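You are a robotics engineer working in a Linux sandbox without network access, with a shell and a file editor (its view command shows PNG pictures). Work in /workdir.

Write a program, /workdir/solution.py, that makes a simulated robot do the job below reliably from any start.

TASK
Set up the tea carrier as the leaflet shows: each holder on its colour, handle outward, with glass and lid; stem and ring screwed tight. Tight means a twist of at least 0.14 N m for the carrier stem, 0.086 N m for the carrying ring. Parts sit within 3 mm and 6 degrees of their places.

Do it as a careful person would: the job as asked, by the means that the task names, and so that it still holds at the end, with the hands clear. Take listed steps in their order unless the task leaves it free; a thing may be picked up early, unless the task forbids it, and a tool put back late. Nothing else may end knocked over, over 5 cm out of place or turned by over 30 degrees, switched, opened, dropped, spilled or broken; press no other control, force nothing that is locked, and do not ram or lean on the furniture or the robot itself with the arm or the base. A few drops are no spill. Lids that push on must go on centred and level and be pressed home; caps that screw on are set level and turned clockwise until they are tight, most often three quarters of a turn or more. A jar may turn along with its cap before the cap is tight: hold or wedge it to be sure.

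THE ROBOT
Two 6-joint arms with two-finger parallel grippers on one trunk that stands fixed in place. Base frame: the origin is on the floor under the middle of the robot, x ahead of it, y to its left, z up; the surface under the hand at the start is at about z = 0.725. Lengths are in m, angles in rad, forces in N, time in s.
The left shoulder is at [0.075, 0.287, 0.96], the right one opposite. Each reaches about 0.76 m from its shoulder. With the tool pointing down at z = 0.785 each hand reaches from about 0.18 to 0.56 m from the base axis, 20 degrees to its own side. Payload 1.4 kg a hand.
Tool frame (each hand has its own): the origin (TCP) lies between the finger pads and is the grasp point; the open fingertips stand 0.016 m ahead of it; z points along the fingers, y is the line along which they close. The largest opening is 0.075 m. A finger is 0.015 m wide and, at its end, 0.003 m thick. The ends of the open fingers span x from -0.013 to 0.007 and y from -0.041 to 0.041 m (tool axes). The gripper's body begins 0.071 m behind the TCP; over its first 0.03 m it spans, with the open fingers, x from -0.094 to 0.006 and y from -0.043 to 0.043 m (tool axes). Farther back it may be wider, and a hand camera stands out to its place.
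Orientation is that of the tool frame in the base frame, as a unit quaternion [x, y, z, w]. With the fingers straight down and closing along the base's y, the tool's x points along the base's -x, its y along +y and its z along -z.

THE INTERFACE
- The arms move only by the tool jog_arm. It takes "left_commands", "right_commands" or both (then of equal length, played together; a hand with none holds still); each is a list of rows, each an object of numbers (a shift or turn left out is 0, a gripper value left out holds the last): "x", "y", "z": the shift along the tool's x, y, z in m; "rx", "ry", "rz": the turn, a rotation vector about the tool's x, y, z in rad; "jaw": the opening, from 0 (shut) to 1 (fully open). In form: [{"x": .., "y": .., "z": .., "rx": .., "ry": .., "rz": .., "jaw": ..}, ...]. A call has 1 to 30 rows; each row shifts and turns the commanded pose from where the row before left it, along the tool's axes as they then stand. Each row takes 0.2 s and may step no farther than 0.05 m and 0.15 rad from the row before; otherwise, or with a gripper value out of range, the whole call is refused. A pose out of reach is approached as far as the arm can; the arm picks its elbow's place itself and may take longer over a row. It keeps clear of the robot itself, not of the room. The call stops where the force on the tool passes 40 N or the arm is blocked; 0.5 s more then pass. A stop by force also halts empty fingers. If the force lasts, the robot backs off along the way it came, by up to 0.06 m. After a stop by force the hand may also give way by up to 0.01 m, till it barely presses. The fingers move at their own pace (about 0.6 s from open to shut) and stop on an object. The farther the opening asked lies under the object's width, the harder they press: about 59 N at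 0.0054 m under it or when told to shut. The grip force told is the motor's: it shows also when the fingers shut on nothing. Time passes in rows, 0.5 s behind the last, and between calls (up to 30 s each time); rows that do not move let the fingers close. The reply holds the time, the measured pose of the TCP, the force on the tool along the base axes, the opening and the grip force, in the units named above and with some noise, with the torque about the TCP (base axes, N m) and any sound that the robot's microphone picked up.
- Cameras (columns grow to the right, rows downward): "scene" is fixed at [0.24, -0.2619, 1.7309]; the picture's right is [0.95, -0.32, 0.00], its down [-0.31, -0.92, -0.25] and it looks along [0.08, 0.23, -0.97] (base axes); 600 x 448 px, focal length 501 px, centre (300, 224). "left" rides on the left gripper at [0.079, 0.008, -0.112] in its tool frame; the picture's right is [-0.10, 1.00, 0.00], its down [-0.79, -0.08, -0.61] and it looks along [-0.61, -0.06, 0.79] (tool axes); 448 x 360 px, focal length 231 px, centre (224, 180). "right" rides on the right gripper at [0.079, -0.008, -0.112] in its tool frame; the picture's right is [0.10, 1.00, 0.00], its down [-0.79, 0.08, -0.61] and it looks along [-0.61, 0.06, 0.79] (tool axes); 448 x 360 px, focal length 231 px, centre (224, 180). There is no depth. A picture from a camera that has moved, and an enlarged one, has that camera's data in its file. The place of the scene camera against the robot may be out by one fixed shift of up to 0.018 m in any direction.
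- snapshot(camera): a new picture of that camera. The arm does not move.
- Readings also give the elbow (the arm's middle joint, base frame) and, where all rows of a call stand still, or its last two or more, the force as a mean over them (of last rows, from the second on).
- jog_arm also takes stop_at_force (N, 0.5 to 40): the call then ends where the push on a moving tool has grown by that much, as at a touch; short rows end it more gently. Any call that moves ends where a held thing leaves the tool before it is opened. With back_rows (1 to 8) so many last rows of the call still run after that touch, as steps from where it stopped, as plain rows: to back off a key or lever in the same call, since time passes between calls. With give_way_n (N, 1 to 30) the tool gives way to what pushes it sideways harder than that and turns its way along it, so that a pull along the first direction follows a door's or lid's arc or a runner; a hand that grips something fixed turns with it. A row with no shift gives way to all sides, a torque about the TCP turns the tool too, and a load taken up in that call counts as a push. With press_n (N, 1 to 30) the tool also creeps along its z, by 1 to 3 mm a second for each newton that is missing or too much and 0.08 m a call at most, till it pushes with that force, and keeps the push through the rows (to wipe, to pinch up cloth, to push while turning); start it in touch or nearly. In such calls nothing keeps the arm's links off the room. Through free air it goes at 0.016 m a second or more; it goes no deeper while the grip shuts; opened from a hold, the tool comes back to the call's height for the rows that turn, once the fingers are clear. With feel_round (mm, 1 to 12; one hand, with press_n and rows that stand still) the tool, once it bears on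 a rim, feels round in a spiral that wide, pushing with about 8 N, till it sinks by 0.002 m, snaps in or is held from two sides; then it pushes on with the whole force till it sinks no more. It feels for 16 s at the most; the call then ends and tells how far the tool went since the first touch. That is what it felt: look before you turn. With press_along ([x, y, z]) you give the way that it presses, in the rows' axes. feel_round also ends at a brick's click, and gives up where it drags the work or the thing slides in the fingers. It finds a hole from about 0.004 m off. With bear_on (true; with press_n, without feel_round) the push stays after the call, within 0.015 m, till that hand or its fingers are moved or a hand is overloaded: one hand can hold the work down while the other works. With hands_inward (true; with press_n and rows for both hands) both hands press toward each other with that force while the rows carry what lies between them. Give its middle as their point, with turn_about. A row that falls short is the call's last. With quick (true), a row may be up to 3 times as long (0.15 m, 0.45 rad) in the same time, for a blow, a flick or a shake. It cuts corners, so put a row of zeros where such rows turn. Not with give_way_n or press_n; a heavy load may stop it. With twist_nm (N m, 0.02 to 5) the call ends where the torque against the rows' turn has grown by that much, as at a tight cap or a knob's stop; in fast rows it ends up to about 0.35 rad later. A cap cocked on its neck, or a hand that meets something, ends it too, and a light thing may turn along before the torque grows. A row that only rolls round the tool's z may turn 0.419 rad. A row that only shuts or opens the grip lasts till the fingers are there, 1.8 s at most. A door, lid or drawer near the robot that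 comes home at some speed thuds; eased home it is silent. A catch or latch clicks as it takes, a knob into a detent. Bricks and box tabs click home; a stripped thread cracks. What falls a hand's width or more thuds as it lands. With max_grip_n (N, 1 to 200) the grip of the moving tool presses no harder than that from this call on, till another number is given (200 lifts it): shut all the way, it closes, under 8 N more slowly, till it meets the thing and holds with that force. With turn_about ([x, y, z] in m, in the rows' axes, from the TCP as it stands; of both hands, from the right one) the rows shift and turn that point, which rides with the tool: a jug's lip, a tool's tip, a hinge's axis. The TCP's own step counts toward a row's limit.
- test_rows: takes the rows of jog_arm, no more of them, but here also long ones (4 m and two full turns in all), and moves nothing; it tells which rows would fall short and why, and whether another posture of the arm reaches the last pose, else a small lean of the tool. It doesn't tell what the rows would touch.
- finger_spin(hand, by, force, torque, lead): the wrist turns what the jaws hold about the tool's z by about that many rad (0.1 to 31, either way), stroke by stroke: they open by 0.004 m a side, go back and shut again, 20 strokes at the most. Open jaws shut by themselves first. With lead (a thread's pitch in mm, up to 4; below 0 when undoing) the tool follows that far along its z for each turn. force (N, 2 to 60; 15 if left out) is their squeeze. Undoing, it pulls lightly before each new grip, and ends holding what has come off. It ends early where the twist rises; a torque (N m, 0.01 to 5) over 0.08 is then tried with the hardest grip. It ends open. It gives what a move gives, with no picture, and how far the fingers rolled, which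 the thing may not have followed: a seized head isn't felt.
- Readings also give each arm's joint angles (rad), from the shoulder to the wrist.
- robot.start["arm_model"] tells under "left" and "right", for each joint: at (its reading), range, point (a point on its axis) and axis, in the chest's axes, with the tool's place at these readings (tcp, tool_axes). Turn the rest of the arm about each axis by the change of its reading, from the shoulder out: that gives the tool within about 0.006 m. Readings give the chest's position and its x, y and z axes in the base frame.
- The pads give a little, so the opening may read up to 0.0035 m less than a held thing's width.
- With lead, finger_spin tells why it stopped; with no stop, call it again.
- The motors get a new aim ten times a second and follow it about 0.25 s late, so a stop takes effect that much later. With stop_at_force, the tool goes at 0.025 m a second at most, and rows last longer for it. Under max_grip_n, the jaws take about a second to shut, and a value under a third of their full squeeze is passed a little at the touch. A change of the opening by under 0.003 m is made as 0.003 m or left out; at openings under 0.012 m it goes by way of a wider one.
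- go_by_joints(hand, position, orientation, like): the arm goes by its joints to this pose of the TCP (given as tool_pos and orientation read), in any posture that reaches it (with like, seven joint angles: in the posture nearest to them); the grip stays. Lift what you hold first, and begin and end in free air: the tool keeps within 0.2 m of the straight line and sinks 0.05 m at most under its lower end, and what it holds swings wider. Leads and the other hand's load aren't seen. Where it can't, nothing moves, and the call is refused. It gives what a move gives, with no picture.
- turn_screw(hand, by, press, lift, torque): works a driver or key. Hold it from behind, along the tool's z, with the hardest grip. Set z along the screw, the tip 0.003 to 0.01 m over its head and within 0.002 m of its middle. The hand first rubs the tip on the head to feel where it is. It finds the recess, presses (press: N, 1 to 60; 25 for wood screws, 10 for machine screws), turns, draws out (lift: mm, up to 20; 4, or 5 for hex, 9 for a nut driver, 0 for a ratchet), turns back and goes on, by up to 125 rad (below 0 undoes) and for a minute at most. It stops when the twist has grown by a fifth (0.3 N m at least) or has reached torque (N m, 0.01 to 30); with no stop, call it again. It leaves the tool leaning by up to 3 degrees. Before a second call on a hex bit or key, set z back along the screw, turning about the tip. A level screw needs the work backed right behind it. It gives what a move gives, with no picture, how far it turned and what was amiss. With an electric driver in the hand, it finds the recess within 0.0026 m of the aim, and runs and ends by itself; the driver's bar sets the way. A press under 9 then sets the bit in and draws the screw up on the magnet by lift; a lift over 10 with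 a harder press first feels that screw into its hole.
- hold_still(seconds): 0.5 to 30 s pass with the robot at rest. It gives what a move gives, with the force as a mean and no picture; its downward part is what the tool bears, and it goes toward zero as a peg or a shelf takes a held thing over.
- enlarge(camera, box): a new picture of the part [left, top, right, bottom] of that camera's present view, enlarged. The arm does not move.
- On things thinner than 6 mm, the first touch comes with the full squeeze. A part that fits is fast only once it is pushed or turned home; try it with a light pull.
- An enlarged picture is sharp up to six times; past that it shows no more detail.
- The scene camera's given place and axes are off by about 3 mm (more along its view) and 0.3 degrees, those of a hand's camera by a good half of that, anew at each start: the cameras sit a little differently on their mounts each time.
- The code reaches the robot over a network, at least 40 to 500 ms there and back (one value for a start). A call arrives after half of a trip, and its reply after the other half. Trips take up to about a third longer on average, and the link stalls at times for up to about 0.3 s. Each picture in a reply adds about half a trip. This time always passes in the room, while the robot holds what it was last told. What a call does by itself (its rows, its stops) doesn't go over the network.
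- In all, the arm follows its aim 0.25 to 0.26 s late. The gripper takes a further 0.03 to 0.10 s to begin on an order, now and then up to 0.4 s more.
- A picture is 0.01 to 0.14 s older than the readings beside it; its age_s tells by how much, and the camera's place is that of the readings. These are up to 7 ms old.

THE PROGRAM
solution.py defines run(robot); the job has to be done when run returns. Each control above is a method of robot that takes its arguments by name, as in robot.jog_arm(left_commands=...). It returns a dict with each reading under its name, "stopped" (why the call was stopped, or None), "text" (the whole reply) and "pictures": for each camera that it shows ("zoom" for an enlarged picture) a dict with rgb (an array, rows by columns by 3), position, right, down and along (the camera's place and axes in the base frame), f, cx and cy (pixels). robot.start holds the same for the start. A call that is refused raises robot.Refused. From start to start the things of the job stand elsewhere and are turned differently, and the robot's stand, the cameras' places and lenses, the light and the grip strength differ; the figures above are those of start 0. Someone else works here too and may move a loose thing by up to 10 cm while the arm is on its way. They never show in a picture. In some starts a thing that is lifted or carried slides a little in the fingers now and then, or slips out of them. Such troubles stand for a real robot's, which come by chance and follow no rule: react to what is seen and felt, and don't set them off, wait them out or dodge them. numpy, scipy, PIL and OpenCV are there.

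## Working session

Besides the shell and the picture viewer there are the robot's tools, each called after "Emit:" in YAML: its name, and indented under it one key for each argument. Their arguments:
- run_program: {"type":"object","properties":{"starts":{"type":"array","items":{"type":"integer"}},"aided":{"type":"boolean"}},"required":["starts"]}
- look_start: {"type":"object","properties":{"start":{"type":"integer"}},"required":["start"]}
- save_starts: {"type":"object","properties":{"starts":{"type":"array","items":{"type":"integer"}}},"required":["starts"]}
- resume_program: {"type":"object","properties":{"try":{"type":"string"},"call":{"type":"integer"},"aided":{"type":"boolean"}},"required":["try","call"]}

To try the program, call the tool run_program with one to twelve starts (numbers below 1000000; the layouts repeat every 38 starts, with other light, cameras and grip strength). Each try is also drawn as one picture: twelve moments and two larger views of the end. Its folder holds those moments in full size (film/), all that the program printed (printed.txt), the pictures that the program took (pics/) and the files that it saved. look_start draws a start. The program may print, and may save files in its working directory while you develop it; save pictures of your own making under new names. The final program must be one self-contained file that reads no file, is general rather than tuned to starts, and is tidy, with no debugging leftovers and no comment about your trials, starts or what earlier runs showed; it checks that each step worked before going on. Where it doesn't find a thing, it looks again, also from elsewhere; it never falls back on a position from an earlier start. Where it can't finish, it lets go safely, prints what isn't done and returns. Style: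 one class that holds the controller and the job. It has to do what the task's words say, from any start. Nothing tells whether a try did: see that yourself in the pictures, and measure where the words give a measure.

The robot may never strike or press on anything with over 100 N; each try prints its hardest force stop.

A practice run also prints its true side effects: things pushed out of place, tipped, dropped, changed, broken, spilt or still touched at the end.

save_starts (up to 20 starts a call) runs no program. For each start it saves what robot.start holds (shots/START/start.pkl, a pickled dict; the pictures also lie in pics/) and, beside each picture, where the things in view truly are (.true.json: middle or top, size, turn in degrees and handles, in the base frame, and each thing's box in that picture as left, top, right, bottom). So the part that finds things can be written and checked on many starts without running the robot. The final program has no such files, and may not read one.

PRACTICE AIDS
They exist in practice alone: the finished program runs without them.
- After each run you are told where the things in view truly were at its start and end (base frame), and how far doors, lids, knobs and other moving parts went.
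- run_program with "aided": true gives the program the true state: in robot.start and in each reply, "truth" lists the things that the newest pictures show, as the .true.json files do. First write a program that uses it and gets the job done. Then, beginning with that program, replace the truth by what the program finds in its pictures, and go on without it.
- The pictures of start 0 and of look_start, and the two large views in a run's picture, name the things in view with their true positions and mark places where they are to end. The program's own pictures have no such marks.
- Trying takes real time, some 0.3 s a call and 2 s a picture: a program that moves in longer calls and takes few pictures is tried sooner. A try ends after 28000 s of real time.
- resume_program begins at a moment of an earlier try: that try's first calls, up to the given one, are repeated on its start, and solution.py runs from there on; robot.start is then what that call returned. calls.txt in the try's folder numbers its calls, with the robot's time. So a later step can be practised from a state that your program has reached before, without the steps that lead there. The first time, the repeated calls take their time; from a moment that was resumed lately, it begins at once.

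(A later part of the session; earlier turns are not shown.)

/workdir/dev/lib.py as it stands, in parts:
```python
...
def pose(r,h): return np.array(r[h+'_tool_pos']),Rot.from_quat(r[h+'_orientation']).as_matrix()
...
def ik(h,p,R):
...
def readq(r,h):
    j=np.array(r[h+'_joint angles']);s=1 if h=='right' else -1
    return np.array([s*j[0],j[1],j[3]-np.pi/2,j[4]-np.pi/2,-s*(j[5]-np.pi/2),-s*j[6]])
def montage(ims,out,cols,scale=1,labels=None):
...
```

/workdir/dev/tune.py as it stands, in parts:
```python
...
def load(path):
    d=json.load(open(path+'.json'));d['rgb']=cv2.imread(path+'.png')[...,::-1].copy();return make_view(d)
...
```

```bash
cd /workdir; cat dev/lib.py; cat dev/geo.py; cat dev/shapes.py
```

```text
import numpy as np, pickle, time
from scipy.spatial.transform import Rotation as Rot
def rv(v): return Rot.from_rotvec(v).as_matrix()
def down(yaw,tilt=0.0):
    R0=np.diag([-1.,1,-1])
    return rv([0,0,yaw])@rv([0,-tilt,0])@R0
def pose(r,h): return np.array(r[h+'_tool_pos']),Rot.from_quat(r[h+'_orientation']).as_matrix()
def rows(p0,R0,p1,R1,step=0.04,astep=0.12,jaw=None,extra=0):
    w=Rot.from_matrix(R0.T@R1).as_rotvec()
    n=max(1,int(np.ceil(max(np.linalg.norm(p1-p0)/step,np.linalg.norm(w)/astep))))
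    out=[];R=R0
    for i in range(n):
        d=R.T@(p1-p0)/n
        row=dict(zip(['x','y','z','rx','ry','rz'],map(float,list(d)+list(w/n))))
        if jaw is not None: row['jaw']=jaw
        out.append(row);R=R@rv(w/n)
    return out+[{'x':0.0}]*extra

BASE={'left':np.array([0.06,0.3,0.96]),'right':np.array([0.06,-0.3,0.96])}
def rx(a): c,s=np.cos(a),np.sin(a); return np.array([[1,0,0],[0,c,-s],[0,s,c]])
def ry(a): c,s=np.cos(a),np.sin(a); return np.array([[c,0,s],[0,1,0],[-s,0,c]])
def rz(a): c,s=np.cos(a),np.sin(a); return np.array([[c,-s,0],[s,c,0],[0,0,1]])
FLIP=np.diag([-1.,1,-1])
LO=np.array([-2.5,-1.536,0.035-np.pi/2,-1.536-np.pi/2,-1.536,-2.059]);HI=np.array([2.5,2.059,3.054-np.pi/2,1.536-np.pi/2,1.536,2.059])
def fk(h,q,full=False):
    R=rz(q[0]);p=BASE[h]+R@[0.02,0,0];P=[BASE[h],p];A=[R[:,2],R[:,1]]
    R=R@ry(q[1]);p=p+R@[0,0,0.264];P.append(p);A.append(R[:,1])
    R=R@ry(q[2]);p=p+R@[0.245,0,0.06];P.append(p);A.append(R[:,1])
    R=R@ry(q[3]);p=p+R@[0,0,-0.074];P.append(p);A.append(R[:,0])
    R=R@rx(q[4]);P.append(p);A.append(R[:,2])
    R=R@rz(q[5]);p=p+R@[-0.044,0,-0.1663]
    if full: return p,R@FLIP,np.array(P),np.array(A)
    return p,R@FLIP
def ik(h,p,R):
    G=R@FLIP;w=p-G@[-0.044,0,-0.1663]-BASE[h]
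    q0=np.arctan2(w[1],w[0]);M=rz(-q0)@G
    pitch=np.arctan2(M[0,2],M[2,2]);q4=-np.arcsin(np.clip(M[1,2],-1,1));q5=np.arctan2(M[1,0],M[1,1])
    r=np.hypot(w[0],w[1])-0.02+0.074*np.sin(pitch);z=w[2]+0.074*np.cos(pitch)
    a,b=0.264,np.hypot(0.245,0.06);d=np.hypot(r,z)
    if d>a+b: return None
    bend=np.arccos((d*d-a*a-b*b)/(2*a*b))
    q1=np.arctan2(r,z)-np.arctan2(b*np.sin(bend),a+b*np.cos(bend));q2=bend-np.arctan2(0.245,0.06)
    return np.array([q0,q1,q2,pitch-q1-q2,q4,q5])
def ok(q,m=0.03): return q is not None and (q>LO+m).all() and (q<HI-m).all()
def readq(r,h):
    j=np.array(r[h+'_joint angles']);s=1 if h=='right' else -1
    return np.array([s*j[0],j[1],j[3]-np.pi/2,j[4]-np.pi/2,-s*(j[5]-np.pi/2),-s*j[6]])
def montage(ims,out,cols,scale=1,labels=None):
    import cv2
    w=int(max(i.shape[1] for i in ims)*scale);h=int(max(i.shape[0] for i in ims)*scale)
    M=np.zeros((h*((len(ims)+cols-1)//cols),w*cols,3),np.uint8)
    for k,i in enumerate(ims):
        if i.ndim==2: i=np.dstack([i]*3)
        i=cv2.resize(np.ascontiguousarray(i).astype(np.uint8),None,fx=scale,fy=scale,interpolation=cv2.INTER_AREA if scale<1 else cv2.INTER_CUBIC)[:h,:w].copy()
        cv2.putText(i,str(labels[k]) if labels else str(k),(3,14),0,.45,(0,255,255))
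        M[(k//cols)*h:(k//cols)*h+i.shape[0],(k%cols)*w:(k%cols)*w+i.shape[1]]=i
    cv2.imwrite(out,M[...,::-1])
class Dev:
    def __init__(s,robot):
        s.robot=robot;s.r=robot.start;s.cmd={h:pose(s.r,h) for h in BASE};s.log=[]
    def go(s,h,p1,R1,kw={},**k):
        p1=np.array(p1,float);rw=rows(*s.cmd[h],p1,R1,**k)
        for i in range(0,len(rw),30):
            s.r=s.robot.jog_arm(**{h+'_commands':rw[i:i+30]},**kw)
            if s.r['stopped']: print('STOP',s.r['stopped']);break
        s.cmd[h]=(p1,R1);return s.r
    def gbj(s,h,p,R):
        s.r=s.robot.go_by_joints(hand=h,position=[float(a) for a in p],orientation=[float(a) for a in Rot.from_matrix(R).as_quat()]);s.cmd[h]=(np.array(p,float),R);return s.r
    def snap(s,cam,box=None,**tag):
        r=s.robot.snapshot(camera=cam) if box is None else s.robot.enlarge(camera=cam,box=[float(b) for b in box])
        e=dict(cam=cam,pic=r['pictures'][cam if box is None else 'zoom'],r={k:v for k,v in s.r.items() if k not in('pictures','text','truth')},truth=r.get('truth'),cmd=dict(s.cmd),**tag)
        s.log.append(e);return e
    def save(s): pickle.dump(s.log,open('log.pkl','wb'))
import numpy as np
import cv2
from types import SimpleNamespace as Item
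from scipy.spatial.transform import Rotation

UP = np.array([0.0, 0.0, 1.0])
COLOURS = ("red", "yellow", "green", "blue", "white")
SOCKET_CIRCLE = 0.066


def turn(vector):
    """Rotation matrix of a rotation vector."""
    return cv2.Rodrigues(np.asarray(vector, float))[0]


def turn_vector(matrix):
    return Rotation.from_matrix(matrix).as_rotvec()


def heading(angle):
    return np.array([np.cos(angle), np.sin(angle), 0.0])


def unit(vector):
    return vector / np.maximum(np.linalg.norm(vector, axis=-1, keepdims=True), 1e-12)


def lathe(profile, at=(0, 0, 0), axis=UP, lines=(), clear=False):
    """A turned body. The profile is (radius, height) in mm, with the solid on its left."""
    profile = np.array(profile, float) / 1000
    step = np.diff(profile, axis=0)
    normal = unit(np.c_[step[:, 1], -step[:, 0]])
    side = np.cross(UP, axis)
    frame = turn(unit(side) * np.arctan2(np.linalg.norm(side), axis[2]))
    return Item(profile=profile, normal=normal, at=np.array(at, float) / 1000, frame=frame,
                lines=lines, clear=clear)


def wire(points, radius):
    """Round rods from point to point (mm)."""
    points = np.array(points, float)
    return [lathe([(radius, 0), (radius, np.linalg.norm(b - a))], a, unit(b - a))
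            for a, b in zip(points, points[1:])]


def outline(body, eye, spacing):
    """Points and tangents of a turned body's corners and contours, seen from eye."""
    eye = (eye - body.at) @ body.frame
    reach, bearing = np.hypot(eye[0], eye[1]), np.arctan2(eye[1], eye[0])
    profile, normal = body.profile, body.normal
    points, tangents = [np.zeros((0, 3))], [np.zeros((0, 3))]
    for i, (r, z) in enumerate(profile[1:-1]):
        count = int(np.clip(2 * np.pi * r / spacing, 12, 120))
        angle = np.arange(count) * 2 * np.pi / count
        facing = np.outer(reach * np.cos(angle - bearing) - r, normal[i:i + 2, 0]) + normal[i:i + 2, 1] * (eye[2] - z) > 0
        bend = normal[i] @ normal[i + 1]
        marked = bend < 0.6 or i + 1 in body.lines
        angle = angle[(facing[:, 0] != facing[:, 1]) | (marked & facing[:, 0])]
        points.append(np.c_[r * np.cos(angle), r * np.sin(angle), np.full(len(angle), z)])
        tangents.append(np.c_[-np.sin(angle), np.cos(angle), 0 * angle])
    for start, end, (out, up) in zip(profile, profile[1:], normal):
        length = np.linalg.norm(end - start)
        if out < 0.3 or length < 0.0025:
            continue
        cosine = (start[0] - up * (eye[2] - start[1]) / out) / max(reach, 1e-6)
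        if abs(cosine) < 1:
            count = int(np.ceil(length / spacing))
            r, z = (start + np.outer((np.arange(count) + 0.5) / count, end - start)).T
            for angle in (bearing + np.arccos(cosine), bearing - np.arccos(cosine)):
                points.append(np.outer(r, heading(angle)) + np.outer(z, UP))
                tangents.append(np.tile(out * UP - up * heading(angle), (count, 1)))
    return np.vstack(points) @ body.frame.T + body.at, np.vstack(tangents) @ body.frame.T


def hidden_by(body, points, eye):
    """Which points the turned body hides from eye."""
    start = ((points - body.at) @ body.frame)[:, None]
    way = unit((eye - body.at) @ body.frame - start)
    (r0, z0), (dr, dz) = body.profile[:-1].T, np.diff(body.profile, axis=0).T
    dz = np.where(abs(dz) < 1e-7, 1e-7, dz)
    rise = np.where(abs(way[..., 2]) < 1e-4, 1e-4, way[..., 2])
    first, per_share = (z0 - start[..., 2]) / rise, dz / rise
    base = start[..., :2] + first[..., None] * way[..., :2]
    drift = per_share[..., None] * way[..., :2]
    a = (drift ** 2).sum(-1) - dr ** 2
    b = (base * drift).sum(-1) - r0 * dr
    c = (base ** 2).sum(-1) - r0 ** 2
    square = b * b - a * c
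    root = np.sqrt(np.maximum(square, 0))
    hidden = np.zeros(len(points), bool)
    for sign in (-1, 1):
        share = (sign * root - b) / np.where(abs(a) < 1e-18, 1e-18, a)
        hidden |= ((square > 0) & (share >= 0) & (share <= 1) & (first + share * per_share > 0.0006)).any(1)
    return hidden


def edges(shape, eye, spacing):
    """Visible edge points and tangents of a shape, all in the shape's own frame."""
    parts = [outline(body, eye, spacing) for body in shape]
    points, tangents = (np.vstack(part) for part in zip(*parts))
    for body in shape:
        if not body.clear and len(points):
            keep = ~hidden_by(body, points, eye)
            points, tangents = points[keep], tangents[keep]
    return points, tangents


def make_view(picture):
    axes = np.array([picture["right"], picture["down"], picture["along"]], float).T
    rgb = np.asarray(picture["rgb"])
    return Item(rgb=rgb, eye=np.array(picture["position"], float), axes=Rotation.from_matrix(axes).as_matrix(),
                f=picture["f"], centre=np.array([picture["cx"], picture["cy"]]) - 0.5,
                tone=cv2.GaussianBlur(np.sqrt(rgb.astype(np.float32) / 255), (0, 0), 0.7))


def project(view, points):
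    local = (points - view.eye) @ view.axes
    return local[..., :2] / np.maximum(local[..., 2:], 1e-3) * view.f + view.centre


def on_level(view, pixels, height):
    """Where the rays through pixels meet the level plane at that height."""
    flat = (np.asarray(pixels, float) - view.centre) / view.f
    ray = flat @ view.axes[:, :2].T + view.axes[:, 2]
    return view.eye + ray * (height - view.eye[2]) / np.minimum(ray[..., 2:], -1e-3)


def sample(image, pixels):
    pixels = pixels.astype(np.float32)
    return cv2.remap(image, pixels[..., 0], pixels[..., 1], cv2.INTER_LINEAR, borderMode=cv2.BORDER_REPLICATE)


def nearest_edges(view, pixels, normals, spread):
    """Offset along the normals to the likeliest picture edge, and that edge's weight."""
    steps = np.arange(-np.ceil(2 * spread) - 1, np.ceil(2 * spread) + 1.1, 0.5)
    along = normals[:, ::-1] * [-1, 1]
    line = pixels[:, None] + steps[:, None] * normals[:, None]
    rows = [sample(view.tone, line + shift * along[:, None]) for shift in (-1.2, 0, 1.2)]
    mean = sum(rows) / 3
    across = np.linalg.norm(mean[:, 2:] - mean[:, :-2], axis=2)
    lengthwise = np.linalg.norm(rows[2] - rows[0], axis=2)[:, 2:-2] / 2.4
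    before, peak, after = across[:, :-2], across[:, 1:-1], across[:, 2:]
    steps = steps[2:-2]
    strength = np.maximum(peak - 1.5 * lengthwise, 0)
    weight = np.where((peak >= before) & (peak > after), strength / (strength + 0.025), 0)
    best = np.arange(len(pixels)), (weight * np.exp(-0.5 * (steps / spread) ** 2)).argmax(1)
    offset = steps + 0.25 * (before - after) / np.minimum(before - 2 * peak + after, -1e-9)
    return np.clip(offset[best], -3 * spread, 3 * spread), weight[best]
from geo import *
SOCKET = [(29, 3), (29, 4), (29, 12), (26, 12), (26, 4.3), (0, 4.3)]
LOOP = [(16 + 2.9 * np.cos(a), 2.9 * np.sin(a)) for a in np.linspace(0, 13 * np.pi / 6, 14)]
SHAPES = {
    "tray": [lathe([(0, 0), (102, 0), (103.9, 12), (100.8, 12), (99, 4), (11.9, 4), (11.9, 8.2), (3, 8.2), (3, 16.6), (1.9, 17.6), (0, 17.6)])]
    + [lathe(SOCKET, 1000 * SOCKET_CIRCLE * heading(k * 0.4 * np.pi), lines=(1,)) for k in range(5)],
    "holder": [lathe([(0, 0), (22.3, 0), (24, 1.7), (24, 36), (22.2, 36), (22.2, 2), (0, 2)])]
    + wire([(24, 0, 32), (37, 0, 32), (40, 0, 28.5), (39.5, 0, 19.5), (24, 0, 11.3)], 2),
    "glass": [lathe([(0, 0), (19.3, 0), (20.7, 40), (23.1, 58.3), (23.3, 59.9), (23.9, 64.1), (24.5, 69), (25.3, 78), (23.3, 78), (17.5, 6), (0, 6)], lines=(3, 4, 5, 6), clear=True)],
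    "lid": [lathe([(0, 0), (18, 0), (19, 6.2), (27, 6.2), (27, 8.2), (17, 11.2), (6.9, 13.5), (6.9, 25.5), (5.4, 27), (0, 27)])],
    "bowl": [lathe([(0, 0), (24, 0), (28, 4), (28, 20.1), (28, 25), (28, 30), (24.9, 30), (24.9, 4), (7.5, 4), (7.5, 23.1), (4.4, 23.1), (4.4, 0)], lines=(3, 4))],
    "cover": [lathe([(0, 0), (23, 0), (24, 4.8), (28, 4.8), (28, 8), (9.8, 8), (9.8, 19.9), (4.3, 19.9), (4.3, 0)])],
    "stem": [lathe([(0, 0), (9.8, 0), (9.8, 27), (6.8, 30.5), (5.5, 30.5), (5.5, 104), (14.4, 104), (14.4, 117), (4, 117), (4, 158.6), (3, 160), (3, 172), (2, 173), (0, 173)])],
    "ring": [lathe([(3.2, 8), (3.2, 1), (4.2, 0), (11.2, 0), (11.2, 12), (7, 17), (0, 17)]), lathe(LOOP, (0, 0, 33), (0, 1, 0))],
}
```

```bash
cd /workdir; cat dev/tune.py; cat dev/cal4.py; cat dev/vis0.py
```

```text
import sys,pickle,json
sys.path.insert(0,'/workdir/dev')
from shapes import *
from lib import montage
from scipy.optimize import least_squares
np.set_printoptions(precision=2,suppress=True,linewidth=200)
def load(path):
    d=json.load(open(path+'.json'));d['rgb']=cv2.imread(path+'.png')[...,::-1].copy();return make_view(d)
def inside(v,uv,m=2): return (uv>=m).all(1)&(uv<np.array(v.rgb.shape[1::-1])-m-1).all(1)
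def fit(v,shape,pos,R,sp=(.02,.02,.02),sr=(.01,.01,.1),spreads=(12,8,6,4,3,2,1.5,1,1),spacing=.0015):
    pos=np.array(pos,float);p0,R0=pos.copy(),R.copy()
    for s in spreads:
        P,T=edges(shape,(v.eye-pos)@R,spacing);X=P@R.T+pos;uv=project(v,X);t=unit(project(v,X+1e-4*T@R.T)-uv);n=t[:,::-1]*[-1,1]
        m=inside(v,uv);P,uv,n=P[m],uv[m],n[m];d,w=nearest_edges(v,uv,n,s);tg=uv+d[:,None]*n
        def f(x):
            Q=turn(x[3:])@R
            r=((project(v,P@Q.T+pos+x[:3])-tg)*n).sum(1);r=r/np.sqrt(1+(r/s)**2)*w
            return np.r_[r,3*(pos+x[:3]-p0)/sp,3*turn_vector(Q@R0.T)/sr]
        x=least_squares(f,np.zeros(6),x_scale=[.001]*3+[.01]*3,max_nfev=10).x;pos=pos+x[:3];R=turn(x[3:])@R
    return pos,R
def draw(v,shape,pos,R,k=2,crop=True,spacing=.0015,im=None):
    P,T=edges(shape,(v.eye-pos)@R,spacing);uv=project(v,P@R.T+pos)
    if im is None: im=cv2.resize(v.rgb,None,fx=k,fy=k,interpolation=cv2.INTER_CUBIC)
    for u in (uv+.5)*k-.5: cv2.circle(im,tuple((u*16).round().astype(int)),12,(0,255,255),-1,cv2.LINE_AA,4)
    if crop:
        lo=np.maximum(uv.min(0)-12,0)*k;hi=(uv.max(0)+12)*k;im=im[int(lo[1]):int(hi[1]),int(lo[0]):int(hi[0])]
        s=min(590/im.shape[1],450/im.shape[0]);im=cv2.resize(im,None,fx=s,fy=s,interpolation=cv2.INTER_AREA if s<1 else cv2.INTER_CUBIC)
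    return im
def at(v,uv,z): return on_level(v,uv,.725+z)-z*UP
def cases():
    A=[make_view(r['pictures']['zoom']) for r in pickle.load(open('/workdir/runs/005_start9/log.pkl','rb'))]
    B=[make_view(e['pic']) for e in pickle.load(open('/workdir/runs/007_start9/log.pkl','rb'))]
    Z=lambda i:load('/workdir/runs/003_start2/pics/%03d_zoom'%(i+1))
    return A,B,Z
def tag_points(shape,P):
    best=np.full(len(P),9.);out=np.zeros((len(P),4))
    for bi,b in enumerate(shape):
        l=(P-b.at)@b.frame;rz=np.c_[np.hypot(l[:,0],l[:,1]),l[:,2]];ang=np.arctan2(l[:,1],l[:,0])
        for i,(a,c) in enumerate(zip(b.profile,b.profile[1:])):
            t=np.clip((rz-a)@(c-a)/((c-a)@(c-a)),0,1);d=np.linalg.norm(a+t[:,None]*(c-a)-rz,axis=1);m=d<best
            best[m]=d[m];out[m]=np.c_[t*0+bi,t*0+i,t,ang][m]
    return out
def from_tags(shape,tags):
    P=np.zeros((len(tags),3))
    for bi,b in enumerate(shape):
        m=tags[:,0]==bi;i=tags[m,1].astype(int);t=tags[m,2:3];a=tags[m,3];rz=b.profile[i]*(1-t)+b.profile[i+1]*t
        P[m]=np.c_[rz[:,0]*np.cos(a),rz[:,0]*np.sin(a),rz[:,1]]@b.frame.T+b.at
    return P
def tune(build,par,views,spreads=(6,6,4,4,3,3,2,2,1.5,1,1),fixed=(),spacing=.0012):
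    keys=[k for k in par if k not in fixed];par=dict(par);par0=dict(par);poses=[[np.array(p,float),R] for v,p,R,sp,sr in views]
    for s in spreads:
        shape=build(**par);obs=[]
        for (v,*_),(pos,R) in zip(views,poses):
            P,T=edges(shape,(v.eye-pos)@R,spacing);X=P@R.T+pos;uv=project(v,X);n=unit(project(v,X+1e-4*T@R.T)-uv)[:,::-1]*[-1,1]
            m=inside(v,uv);P,uv,n=P[m],uv[m],n[m];d,w=nearest_edges(v,uv,n,s);obs.append((tag_points(shape,P),uv+d[:,None]*n,n,w))
        def f(x):
            q=dict(par);q.update({k:par[k]+x[i]*1000 for i,k in enumerate(keys)});sh=build(**q);out=[[(q[k]-par0[k])*.7 for k in keys]]
            for j,((v,p0,R0,sp,sr),(pos,R),(tags,tg,n,w)) in enumerate(zip(views,poses,obs)):
                y=x[len(keys)+6*j:][:6];Q=turn(y[3:]*20)@R
                r=((project(v,from_tags(sh,tags)@Q.T+pos+y[:3])-tg)*n).sum(1)
                out+=[r/np.sqrt(1+(r/s)**2)*w,5*(pos+y[:3]-p0)/sp,5*turn_vector(Q@R0.T)/sr]
            return np.concatenate(out)
        x=least_squares(f,np.zeros(len(keys)+6*len(views)),x_scale=.001,max_nfev=5).x
        par.update({k:par[k]+x[i]*1000 for i,k in enumerate(keys)})
        for j,ps in enumerate(poses): y=x[len(keys)+6*j:][:6];ps[0]=ps[0]+y[:3];ps[1]=turn(y[3:]*20)@ps[1]
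    print({k:round(float(v),2) for k,v in par.items()})
    for p,R in poses: print('  ',p*1000,np.degrees(turn_vector(R)))
    return [draw(v[0],build(**par),*ps) for v,ps in zip(views,poses)]
import sys
from tune import *
from lib import *
from vis0 import grip_mask
L=pickle.load(open(sys.argv[1],'rb'));GM=grip_mask();things=[]
for t in L[0]['truth']:
    k={'tea carrier':'tray','tea lid':'lid'}.get(t['name'],'holder' if 'holder' in t['name'] else None)
    if not k: continue
    R=turn(np.radians(t['yaw']-(90 if k=='tray' else 0))*UP);things.append([k,np.array(t['centre'][:2]+[.725])-(R[:,0]*.0087 if k=='holder' else 0),R])
def grav(h,q):
    p,R,P,A=fk(h,q,True)
    cs=[(1,(P[1]+P[2])/2,1.4),(2,(P[2]+P[3])/2,1.0),(3,(P[3]+P[4])/2,.45),(4,P[4],.4),(5,p+R@[-.044,0,-.09],.7)]
    return np.array([sum(m*9.8*A[j]@np.cross(c-P[j],[0,0,-1]) for k,c,m in cs if k>=j) for j in range(6)])
def observe(v,s):
    O=[]
    for j,(k,p,R) in enumerate(things):
        d=np.linalg.norm(p-v.eye);u=project(v,p)
        if (abs(u-v.centre)>[330,290]).any() or d>.5: continue
        P,Tn=edges(SHAPES[k][:1] if k=='holder' else SHAPES[k],(v.eye-p)@R,d/v.f*4);X=P@R.T+p;uv=project(v,X);n=unit(project(v,X+1e-4*Tn@R.T)-uv)[:,::-1]*[-1,1]
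        m=inside(v,uv);ui=((uv[m]-v.centre)*231.3/v.f+[223.5,179.5]).round().astype(int).clip(0,[447,359]);m[m]=GM[ui[:,1],ui[:,0]]==0
        if m.sum()<10: continue
        dd,w=nearest_edges(v,uv[m],n[m],s);O.append((X[m],n[m],dd,w/np.sqrt(1+(dd/s)**2)))
    X,n,d,w=[np.concatenate(a) for a in zip(*O)]
    l=(X-v.eye)@v.axes;g=(np.c_[n,-(n*l[:,:2]).sum(1)/l[:,2]]*v.f/l[:,2:])@v.axes.T
    J=-np.c_[g,np.cross(X-v.eye,g)]*w[:,None]/1.5
    return J.T@J,J.T@(d*w/1.5),np.median(abs(d))
for h in ['right','left']:
  V=[];prev=None
  for e in L[1:]:
    if e['cam']!=h: continue
    v=make_view(e['pic']);v.C0,v.R0=v.eye.copy(),v.axes.copy();v.q=readq(e['r'],h);v.g=grav(h,v.q);v.Rt=pose(e['r'],h)[1]
    v.mv=np.zeros(6) if prev is None else np.clip((v.q-prev)/.01,-1,1);prev=v.q;v.n=np.zeros(6);V.append(v)
  for use in sys.argv[2:]:
    x=np.zeros(36);x[:6]=np.radians({'right':[-1.5,.5,0,1.4,2.7,3.2],'left':[-.6,1.2,-1,1.7,3.2,-1.3]}[h])
    sd=np.r_[[.05]*6,[.01 if 'g' in use else 1e-6]*6,[.005 if 'b' in use else 1e-6]*6,[.005 if 't' in use else 1e-6]*6,[.0015]*3,[.003]*3,[.005 if 'w' in use else .0005]*3,[.005 if 'w' in use else .001]*3]
    sn=np.radians([.15]*6)
    for v in V: v.n[:]=0
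    for it,s in enumerate((4,3,3,2,2,1.5,1.5,1,1,1,1,1)):
        H=np.diag(1/sd**2);b=-x/sd**2;res=[]
        for v in V:
            F=np.hstack([np.eye(6),np.diag(v.g),np.diag(v.mv),np.diag(np.tanh(v.g/.05))])
            p0,R0=fk(h,v.q);p1,R1,P,A=fk(h,v.q+F@x[:24]+v.n,True);Q=R1@R0.T
            v.eye=p1+Q@(v.C0-p0)+R1@x[24:27];v.axes=turn(R1@x[27:30])@Q@v.R0
            o=v.eye-[.4,0,.73];v.eye=v.eye+x[30:33]+np.cross(x[33:36],o);v.axes=turn(x[33:36])@v.axes
            Jq=np.vstack([np.cross(A,v.eye-P).T,A.T]);W=np.eye(6);W[:3,3:]=np.cross(np.eye(3),o).T
            Jx=np.hstack([Jq@F,np.kron(np.eye(2),R1),W])
            Hv,bv,r=observe(v,s);res.append(r)
            k=1 if it>3 else .3
            v.Hn=np.linalg.inv(Jq.T@Hv@Jq+np.diag(1/(k*sn)**2));v.bn=Jq.T@bv-v.n/(k*sn)**2;v.B=Jq.T@Hv@Jx
            H+=Jx.T@Hv@Jx-v.B.T@v.Hn@v.B;b+=Jx.T@bv-v.B.T@v.Hn@v.bn;v.Jq=Jq
        dx=np.linalg.solve(H,b);x+=dx
        for v in V: v.n+=v.Hn@(v.bn-v.B@dx)
    N=np.array([v.n for v in V]);E=np.array([v.Jq@v.n for v in V])
    print(h,use,'res',np.mean(res).round(3),'joint noise',np.degrees(N.std(0)),'mm',E[:,:3].std(0)*1e3,'deg',np.degrees(E[:,3:].std(0)))
    print('   off',np.degrees(x[:6]),'g',np.degrees(x[6:12]),'b',np.degrees(x[12:18]),'t',np.degrees(x[18:24]),'\n   c',x[24:27]*1e3,np.degrees(x[27:30]),'w',x[30:33]*1e3,np.degrees(x[33:36]))
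import numpy as np,cv2
from lib import *
class View:
    def __init__(s,pic):
        s.rgb=pic['rgb'];s.C=np.array(pic['position'],float)
        R=np.array([pic['right'],pic['down'],pic['along']],float).T
        U,_,Vt=np.linalg.svd(R);s.R=U@Vt
        s.f=pic['f'];s.c=np.array([pic['cx'],pic['cy']])-0.5
        s.img=cv2.GaussianBlur(np.sqrt(s.rgb.astype(np.float32)/255),(0,0),0.6)
    def proj(s,X,C=None,R=None):
        c=(X-(s.C if C is None else C))@(s.R if R is None else R)
        return c[...,:2]/np.maximum(c[...,2:],1e-3)*s.f+s.c
    def ray(s,uv):
        d=np.concatenate([(np.asarray(uv,float)-s.c)/s.f,np.ones(np.shape(uv)[:-1]+(1,))],-1)@s.R.T
        return d
    def plane(s,uv,z):
        d=s.ray(uv);return s.C+d*((z-s.C[2])/d[...,2:])
    def search(s,uv,n,w,sig):
        k=np.arange(-w-1,w+1.01,0.5);t=np.stack([-n[:,1],n[:,0]],1)
        prof=0
        for o in(-1,0,1):
            P=(uv+o*t)[:,None]+k[None,:,None]*n[:,None]
            prof=prof+cv2.remap(s.img,P[...,0].astype(np.float32),P[...,1].astype(np.float32),cv2.INTER_LINEAR,borderMode=cv2.BORDER_REPLICATE)/3
        g=np.linalg.norm(prof[:,2:]-prof[:,:-2],axis=2);k=k[1:-1]
        a,b,c=g[:,:-2],g[:,1:-1],g[:,2:];k=k[1:-1]
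        d=k+0.25*(a-c)/np.minimum(a-2*b+c,-1e-9)
        sc=np.where((b>=a)&(b>c),b/(b+0.03)*np.exp(-0.5*(k/sig)**2),0)
        i=sc.argmax(1);r=np.arange(len(i))
        return np.where(sc[r,i]>0,d[r,i],0),np.where(sc[r,i]>0,b[r,i],0)
def circle(c,r,z,n):
    a=np.arange(n)*2*np.pi/n
    return np.c_[c[0]+r*np.cos(a),c[1]+r*np.sin(a),a*0+z],np.c_[-np.sin(a),np.cos(a),a*0]
def grip_mask():
    m=np.zeros((360,448),np.uint8)
    cv2.fillPoly(m,[np.array([[165,135],[178,160],[178,245],[272,245],[272,160],[285,135],[420,250],[420,360],[30,360],[30,250]])],1)
    return m
```

```bash
cd /workdir; ls start0/pics shots/0 shots/0/pics; ls runs/007_start9 runs/007_start9/film; cat runs/009_start10/calls.txt | head -20; cat shots/0/pics/*scene.true.json | head -60
```

```text
shots/0:
pics
start.pkl

shots/0/pics:
000_left.json
000_left.png
000_left.true.json
000_right.json
000_right.png
000_right.true.json
000_scene.json
000_scene.png
000_scene.true.json

start0/pics:
000_left.json
000_left.png
000_right.json
000_right.png
000_scene.json
000_scene.png
runs/007_start9:
calls.txt
film
film.png
log.pkl
pics
printed.txt
solution.py

runs/007_start9/film:
00_0s.png
01_7s.png
02_20s.png
03_25s.png
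04_37s.png
05_42s.png
06_52s.png
07_58s.png
08_69s.png
09_74s.png
10_84s.png
11_85s.png
1 1.4 s jog_arm
2 4.0 s jog_arm
3 6.4 s jog_arm
4 7.2 s jog_arm
5 8.1 s jog_arm
6 8.9 s jog_arm
7 9.7 s jog_arm
8 10.5 s jog_arm
9 11.3 s jog_arm
10 12.2 s jog_arm
11 13.0 s jog_arm
12 13.8 s jog_arm
13 14.6 s jog_arm
14 15.5 s jog_arm
15 16.3 s jog_arm
16 17.1 s jog_arm
17 18.0 s jog_arm
18 18.8 s jog_arm
19 21.2 s jog_arm
20 22.0 s jog_arm
{"time_s": 0.0, "things": [{"name": "tea carrier", "centre": [0.353, -0.038, 0.734], "size": [0.208, 0.208, 0.018], "yaw": -88.0, "tilt": 0, "foot_top_z": [0.725, 0.743], "box": [266, 173, 366, 271]}, {"name": "red glass holder", "centre": [0.353, 0.121, 0.743], "size": [0.066, 0.049, 0.036], "yaw": 10.0, "tilt": 0, "foot_top_z": [0.725, 0.761], "box": [277, 138, 306, 166]}, {"name": "small tea glass", "centre": [0.27, -0.189, 0.764], "size": [0.051, 0.051, 0.078], "yaw": 178.0, "tilt": 0, "foot_top_z": [0.725, 0.803], "box": [288, 287, 316, 315]}, {"name": "tea lid", "centre": [0.532, 0.116, 0.738], "size": [0.054, 0.054, 0.027], "yaw": -100.0, "tilt": 0, "foot_top_z": [0.725, 0.752], "box": [359, 118, 383, 136]}, {"name": "yellow glass holder", "centre": [0.262, 0.233, 0.743], "size": [0.066, 0.049, 0.036], "yaw": -62.0, "tilt": 0, "foot_top_z": [0.725, 0.761], "box": [220, 101, 244, 128]}, {"name": "small tea glass", "centre": [0.37, -0.218, 0.764], "size": [0.051, 0.051, 0.078], "yaw": -23.0, "tilt": 0, "foot_top_z": [0.725, 0.803], "box": [344, 285, 373, 313]}, {"name": "tea lid", "centre": [0.55, 0.029, 0.738], "size": [0.054, 0.054, 0.027], "yaw": -92.0, "tilt": 0, "foot_top_z": [0.725, 0.752]}, {"name": "green glass holder", "centre": [0.26, 0.137, 0.743], "size": [0.066, 0.049, 0.036], "yaw": 39.0, "tilt": 0, "foot_top_z": [0.725, 0.761],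 "box": [233, 142, 258, 174]}, {"name": "small tea glass", "centre": [0.555, -0.125, 0.764], "size": [0.051, 0.051, 0.078], "yaw": -89.0, "tilt": 0, "foot_top_z": [0.725, 0.803], "box": [413, 208, 446, 240]}, {"name": "tea lid", "centre": [0.559, -0.054, 0.738], "size": [0.054, 0.054, 0.027], "yaw": -92.0, "tilt": 0, "foot_top_z": [0.725, 0.752], "box": [399, 185, 426, 210]}, {"name": "blue glass holder", "centre": [0.447, 0.129, 0.743], "size": [0.066, 0.049, 0.036], "yaw": 57.0, "tilt": 0, "foot_top_z": [0.725, 0.761], "box": [320, 117, 344, 150]}, {"name": "small tea glass", "centre": [0.273, -0.349, 0.764], "size": [0.051, 0.051, 0.078], "yaw": 144.0, "tilt": 0, "foot_top_z": [0.725, 0.803], "box": [318, 372, 347, 402]}, {"name": "tea lid", "centre": [0.554, -0.231, 0.738], "size": [0.054, 0.054, 0.027], "yaw": 62.0, "tilt": 0, "foot_top_z": [0.725, 0.752], "box": [430, 265, 457, 292]}, {"name": "white glass holder", "centre": [0.354, 0.214, 0.743], "size": [0.066, 0.049, 0.036], "yaw": 60.0, "tilt": 0, "foot_top_z": [0.725, 0.761], "box": [270, 119, 289, 129]}, {"name": "small tea glass", "centre": [0.35, -0.295, 0.764], "size": [0.051, 0.051, 0.078], "yaw": -90.0, "tilt": 0, "foot_top_z": [0.725, 0.803], "box": [348, 328, 377, 357]}, {"name": "tea lid", "centre": [0.254, -0.263, 0.738], "size": [0.054, 0.054, 0.027], "yaw": 2.0, "tilt": 0, "foot_top_z": [0.725, 0.752], "box": [292, 329, 320, 358]}]}
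```

View /workdir/start0/pics/000_scene.png

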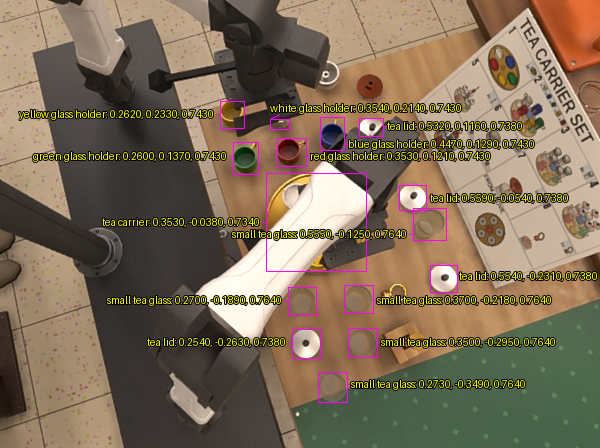

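```bash
cd /workdir; python -c "
import sys;sys.path.insert(0,'dev')
from lib import *
L=pickle.load(open('runs/007_start9/log.pkl','rb'))
print(len(L),[(i,e['cam'],e.get('tag')) for i,e in enumerate(L)])
montage([e['pic']['rgb'] for e in L][:20],'dev/m.png',4,0.9)
"
```

```text
23 [(0, 'scene', 'grip'), (1, 'scene', 'grip'), (2, 'right', 'grip'), (3, 'scene', 'grip'), (4, 'scene', 'grip'), (5, 'right', 'grip'), (6, 'right', 'glass_full'), (7, 'right', 'glass'), (8, 'right', 'stud_full'), (9, 'right', 'stud'), (10, 'right', 'tray_full'), (11, 'right', 'tray'), (12, 'right', 'lid_full'), (13, 'right', 'lid'), (14, 'left', 'holder_full'), (15, 'left', 'holder'), (16, 'left', 'bowl_full'), (17, 'left', 'bowl'), (18, 'left', 'cover_full'), (19, 'left', 'cover'), (20, 'left', 'lid_full'), (21, 'left', 'lid'), (22, 'scene', 'trayside')]
```

View /workdir/dev/m.png

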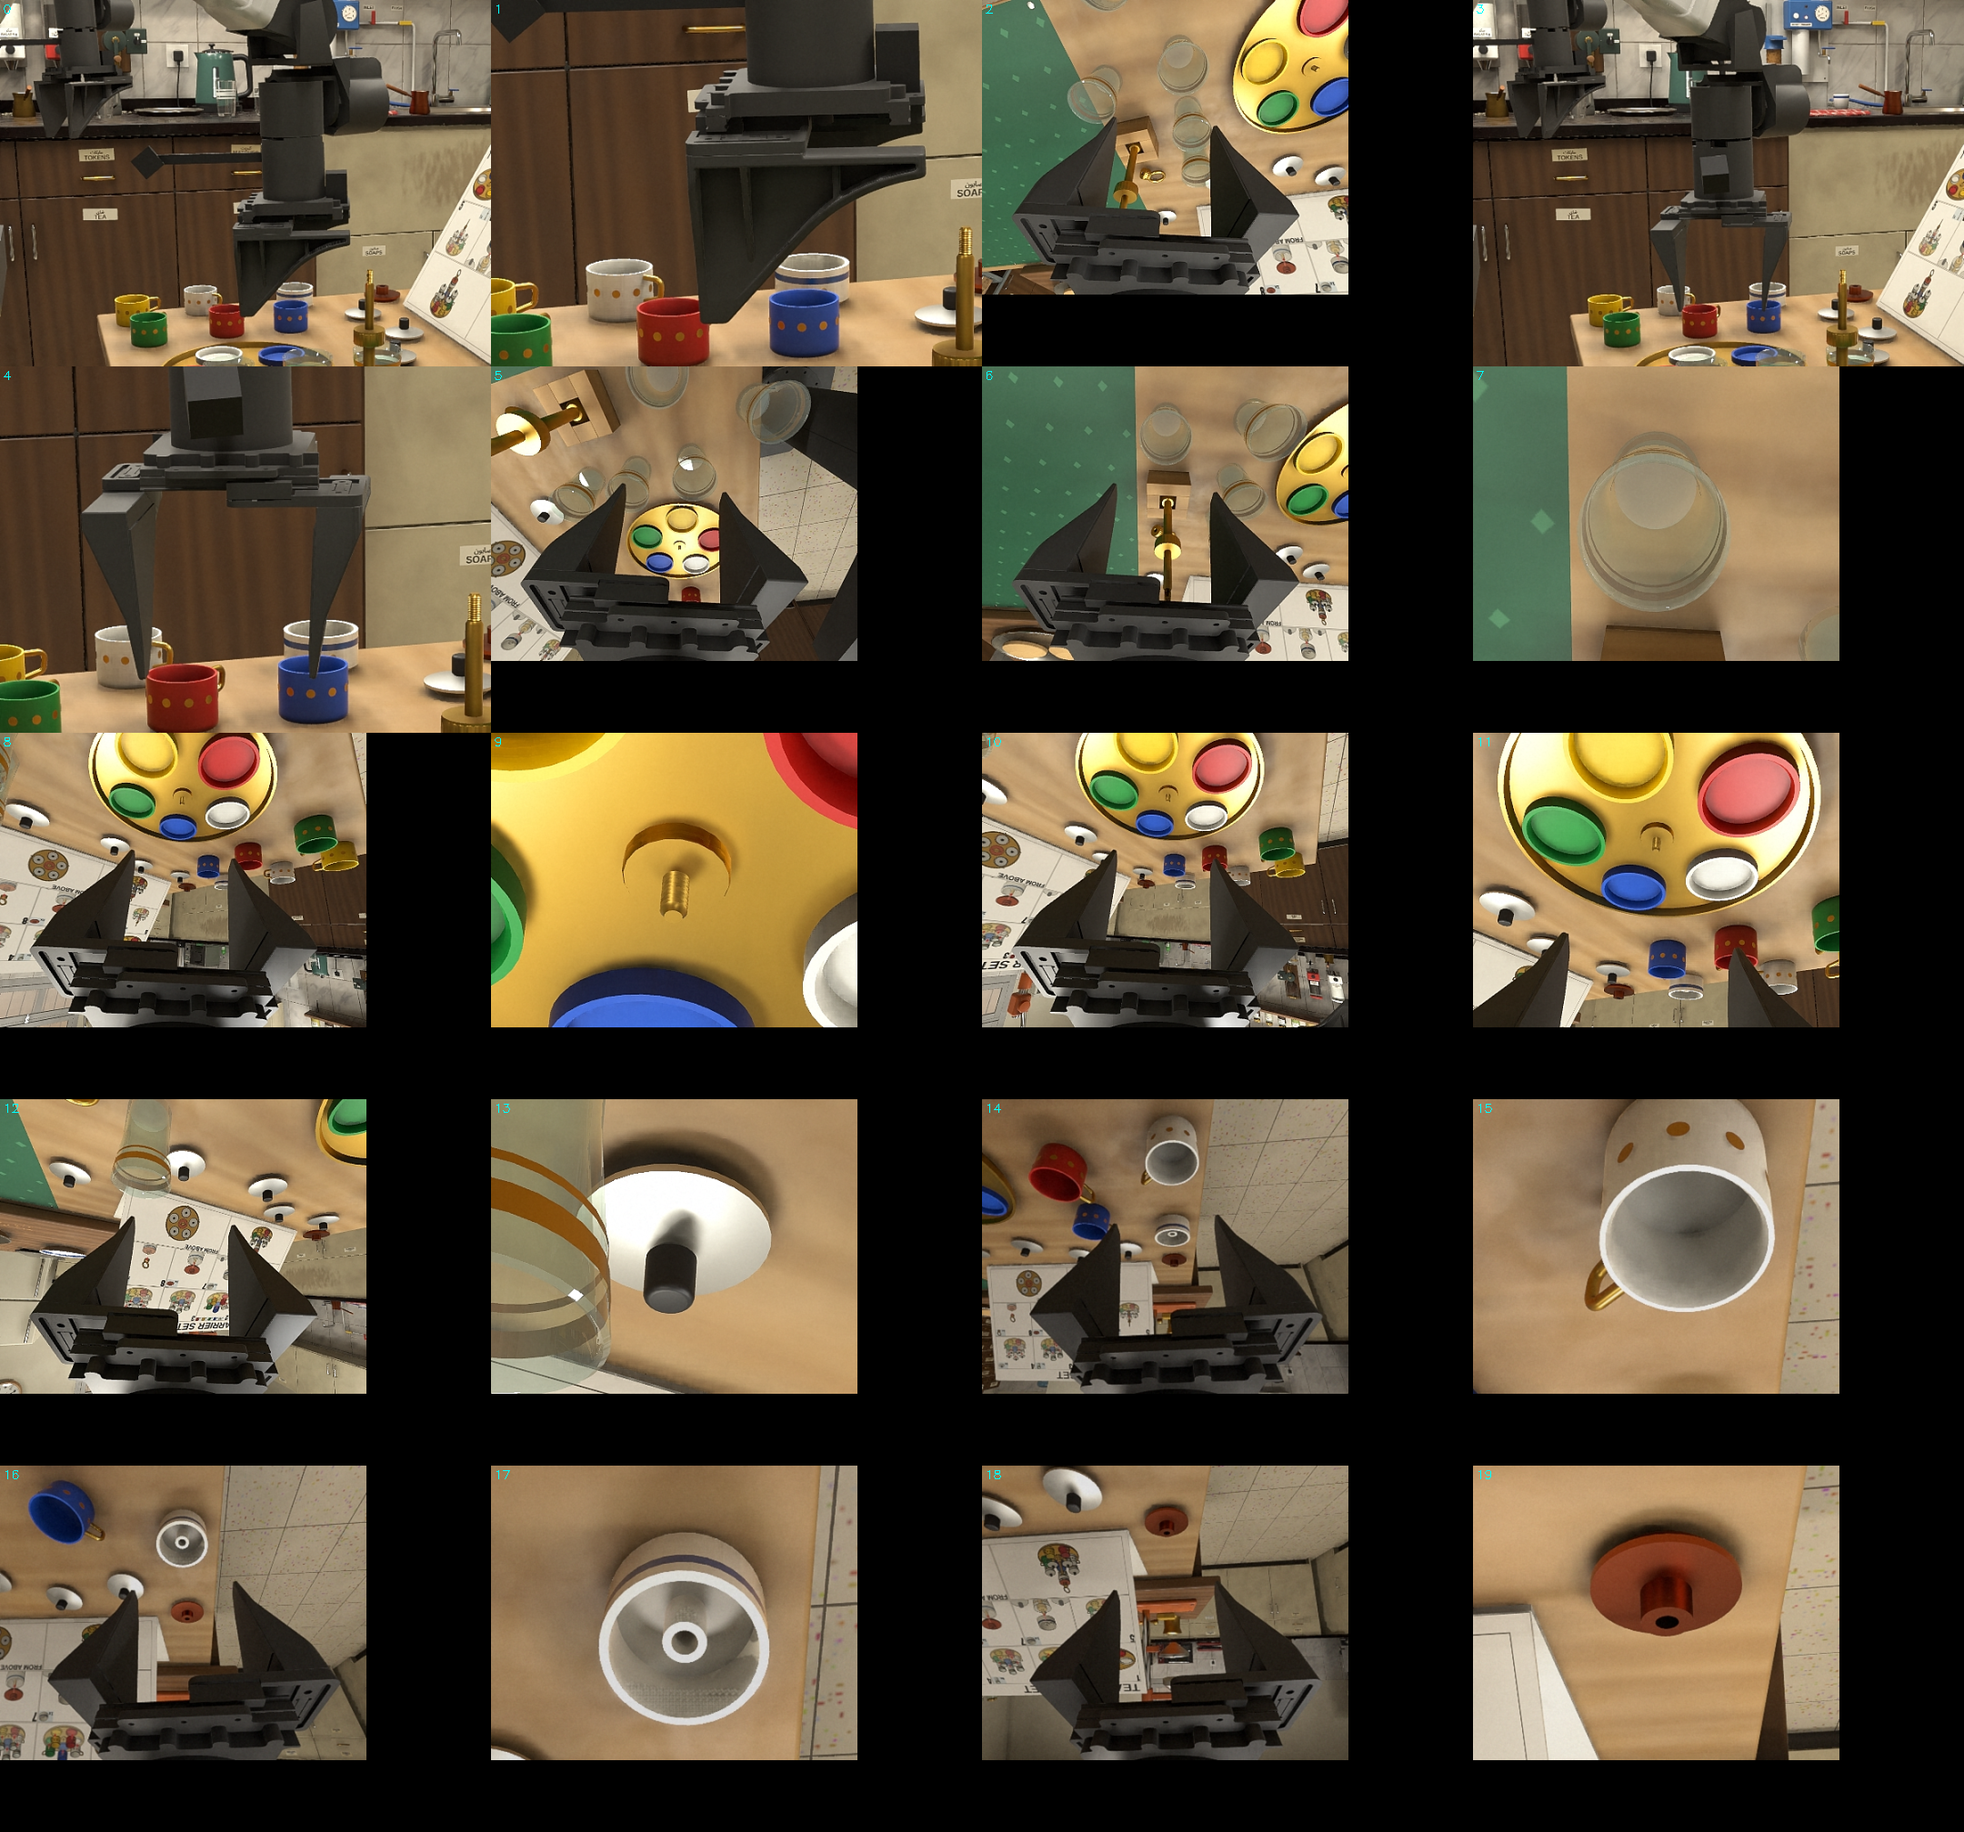

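```bash
cd /workdir; df -h . | tail -1; python -c "
import sys;sys.path.insert(0,'dev')
from lib import *
import json
np.set_printoptions(precision=4,suppress=True,linewidth=200)
for s in range(0,20,3):
    d=pickle.load(open(f'shots/{s}/start.pkl','rb'))
    for h in ('left','right'):
        p,R=pose(d,h);q=ik(h,p,R);pic=d['pictures'][h]
        C=np.array([pic['right'],pic['down'],pic['along']]).T
        print(s,h,np.abs(q-readq(d,h)).max().round(4),p,R.T@(np.array(pic['position'])-p),(R.T@C)[:,2],pic['f'])
print({k:v for k,v in pic.items() if k!='rgb'})
far=[]
for s in range(20):
    T={}
    for c in ('scene','left','right'):
        for t in json.load(open(f'shots/{s}/pics/000_{c}.true.json'))['things']: T[(t['name'],tuple(t['centre']))]=t
    d=lambda t:min(np.hypot(t['centre'][0]-.06,t['centre'][1]-y) for y in(.3,-.3))
    o=sorted([(round(d(t),2),t['name'].split()[-1]) for t in T.values()])[::-1]
    print(s,[ (round(d(t),3),t['yaw'],t['centre'][:2]) for t in T.values() if t['name']=='tea carrier'],[(float(a),b) for a,b in o[:4]],float(o[-1][0]))
"
```

```text
/dev/vda        252G  1.6G   80G   2% /
0 left 0.0013 [0.2537 0.1029 1.009 ] [ 0.0789  0.0084 -0.1123] [-0.6095 -0.0603  0.7904] 231.3
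0 right 0.0019 [ 0.3123 -0.1191  0.9956] [ 0.079  -0.0072 -0.1133] [-0.6099  0.0594  0.7903] 231.3
3 left 0.0014 [0.2949 0.154  0.9993] [ 0.0792  0.0082 -0.1125] [-0.6095 -0.06    0.7904] 231.3
3 right 0.0015 [ 0.3454 -0.1916  0.968 ] [ 0.079  -0.0076 -0.1129] [-0.609   0.0587  0.791 ] 231.3
6 left 0.0021 [0.2599 0.0824 0.9932] [ 0.0793  0.0082 -0.1123] [-0.6098 -0.0607  0.7903] 231.3
6 right 0.0012 [ 0.2957 -0.1557  0.9695] [ 0.0796 -0.0072 -0.1133] [-0.6102  0.0582  0.7902] 231.3
9 left 0.0016 [0.3959 0.2678 0.9368] [ 0.0787  0.008  -0.1122] [-0.6091 -0.0602  0.7907] 231.3
9 right 0.002 [ 0.2814 -0.4377  1.0086] [ 0.0788 -0.0072 -0.1132] [-0.6078  0.0596  0.7918] 231.3
12 left 0.0025 [0.3512 0.178  0.937 ] [ 0.0788  0.0083 -0.1123] [-0.6081 -0.0592  0.7917] 231.3
12 right 0.001 [ 0.3274 -0.0644  0.9378] [ 0.0789 -0.0071 -0.1131] [-0.6085  0.0594  0.7913] 231.3
15 left 0.002 [0.3099 0.1278 0.9714] [ 0.0788  0.0072 -0.1125] [-0.6098 -0.0602  0.7902] 231.3
15 right 0.0012 [ 0.3551 -0.1704  0.9373] [ 0.0788 -0.0078 -0.1131] [-0.6098  0.0581  0.7905] 231.3
18 left 0.0037 [0.2904 0.415  0.9652] [ 0.0794  0.007  -0.1122] [-0.6103 -0.0595  0.7898] 231.3
18 right 0.0011 [ 0.3121 -0.2416  0.979 ] [ 0.0788 -0.0081 -0.113 ] [-0.6096  0.0591  0.7905] 231.3
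{'position': array([ 0.2333, -0.2504,  1.0919]), 'right': array([-0.0982,  0.9951,  0.0045]), 'down': array([0.7866, 0.0749, 0.6129]), 'along': array([ 0.6096,  0.0638, -0.7901]), 'f': 231.3, 'cx': 224.0, 'cy': 180.0, 'age_s': 0.114}
0 [(np.float64(0.393), -88.0, [0.353, -0.038])] [(0.56, 'lid'), (0.56, 'lid'), (0.53, 'glass'), (0.51, 'lid')] 0.2
1 [(np.float64(0.5), -89.0, [0.465, -0.007])] [(0.64, 'lid'), (0.64, 'lid'), (0.63, 'lid'), (0.61, 'lid')] 0.28
2 [(np.float64(0.374), -90.0, [0.4, -0.145])] [(0.67, 'glass'), (0.63, 'lid'), (0.55, 'lid'), (0.55, 'lid')] 0.27
3 [(np.float64(0.457), -92.0, [0.434, -0.037])] [(0.63, 'lid'), (0.62, 'lid'), (0.61, 'lid'), (0.58, 'lid')] 0.28
4 [(np.float64(0.394), -93.0, [0.401, -0.102])] [(0.61, 'lid'), (0.58, 'lid'), (0.55, 'lid'), (0.55, 'lid')] 0.25
5 [(np.float64(0.397), -90.0, [0.4, -0.095])] [(0.63, 'lid'), (0.61, 'glass'), (0.58, 'lid'), (0.56, 'lid')] 0.24
6 [(np.float64(0.413), -88.0, [0.385, -0.045])] [(0.59, 'lid'), (0.56, 'lid'), (0.55, 'lid'), (0.54, 'lid')] 0.23
7 [(np.float64(0.336), -91.0, [0.316, -0.083])] [(0.53, 'lid'), (0.52, 'lid'), (0.52, 'lid'), (0.5, 'lid')] 0.19
8 [(np.float64(0.355), -90.0, [0.35, -0.095])] [(0.57, 'glass'), (0.56, 'lid'), (0.54, 'lid'), (0.52, 'lid')] 0.18
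9 [(np.float64(0.457), -89.0, [0.438, 0.044])] [(0.69, 'lid'), (0.64, 'lid'), (0.62, 'lid'), (0.62, 'lid')] 0.27
10 [(np.float64(0.438), -92.0, [0.412, -0.039])] [(0.69, 'lid'), (0.57, 'lid'), (0.56, 'lid'), (0.54, 'lid')] 0.25
11 [(np.float64(0.48), -92.0, [0.436, 0.001])] [(0.69, 'lid'), (0.65, 'lid'), (0.61, 'glass'), (0.59, 'lid')] 0.29
12 [(np.float64(0.364), -90.0, [0.289, 0.017])] [(0.58, 'bowl'), (0.48, 'lid'), (0.47, 'lid'), (0.45, 'lid')] 0.14
13 [(np.float64(0.41), -87.0, [0.382, -0.046])] [(0.69, 'glass'), (0.67, 'lid'), (0.61, 'lid'), (0.6, 'holder')] 0.25
14 [(np.float64(0.368), -94.0, [0.374, -0.109])] [(0.63, 'glass'), (0.61, 'lid'), (0.58, 'lid'), (0.54, 'lid')] 0.25
15 [(np.float64(0.374), -89.0, [0.372, -0.093])] [(0.62, 'lid'), (0.56, 'lid'), (0.51, 'lid'), (0.49, 'lid')] 0.19
16 [(np.float64(0.386), -90.0, [0.35, -0.045])] [(0.56, 'lid'), (0.53, 'lid'), (0.52, 'lid'), (0.51, 'lid')] 0.18
17 [(np.float64(0.437), -90.0, [0.419, -0.05])] [(0.6, 'lid'), (0.59, 'lid'), (0.56, 'lid'), (0.56, 'lid')] 0.21
18 [(np.float64(0.369), -92.0, [0.393, -0.142])] [(0.62, 'lid'), (0.61, 'lid'), (0.57, 'lid'), (0.54, 'lid')] 0.26
19 [(np.float64(0.506), -96.0, [0.469, -0.002])] [(0.73, 'lid'), (0.67, 'lid'), (0.63, 'lid'), (0.62, 'lid')] 0.29
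```

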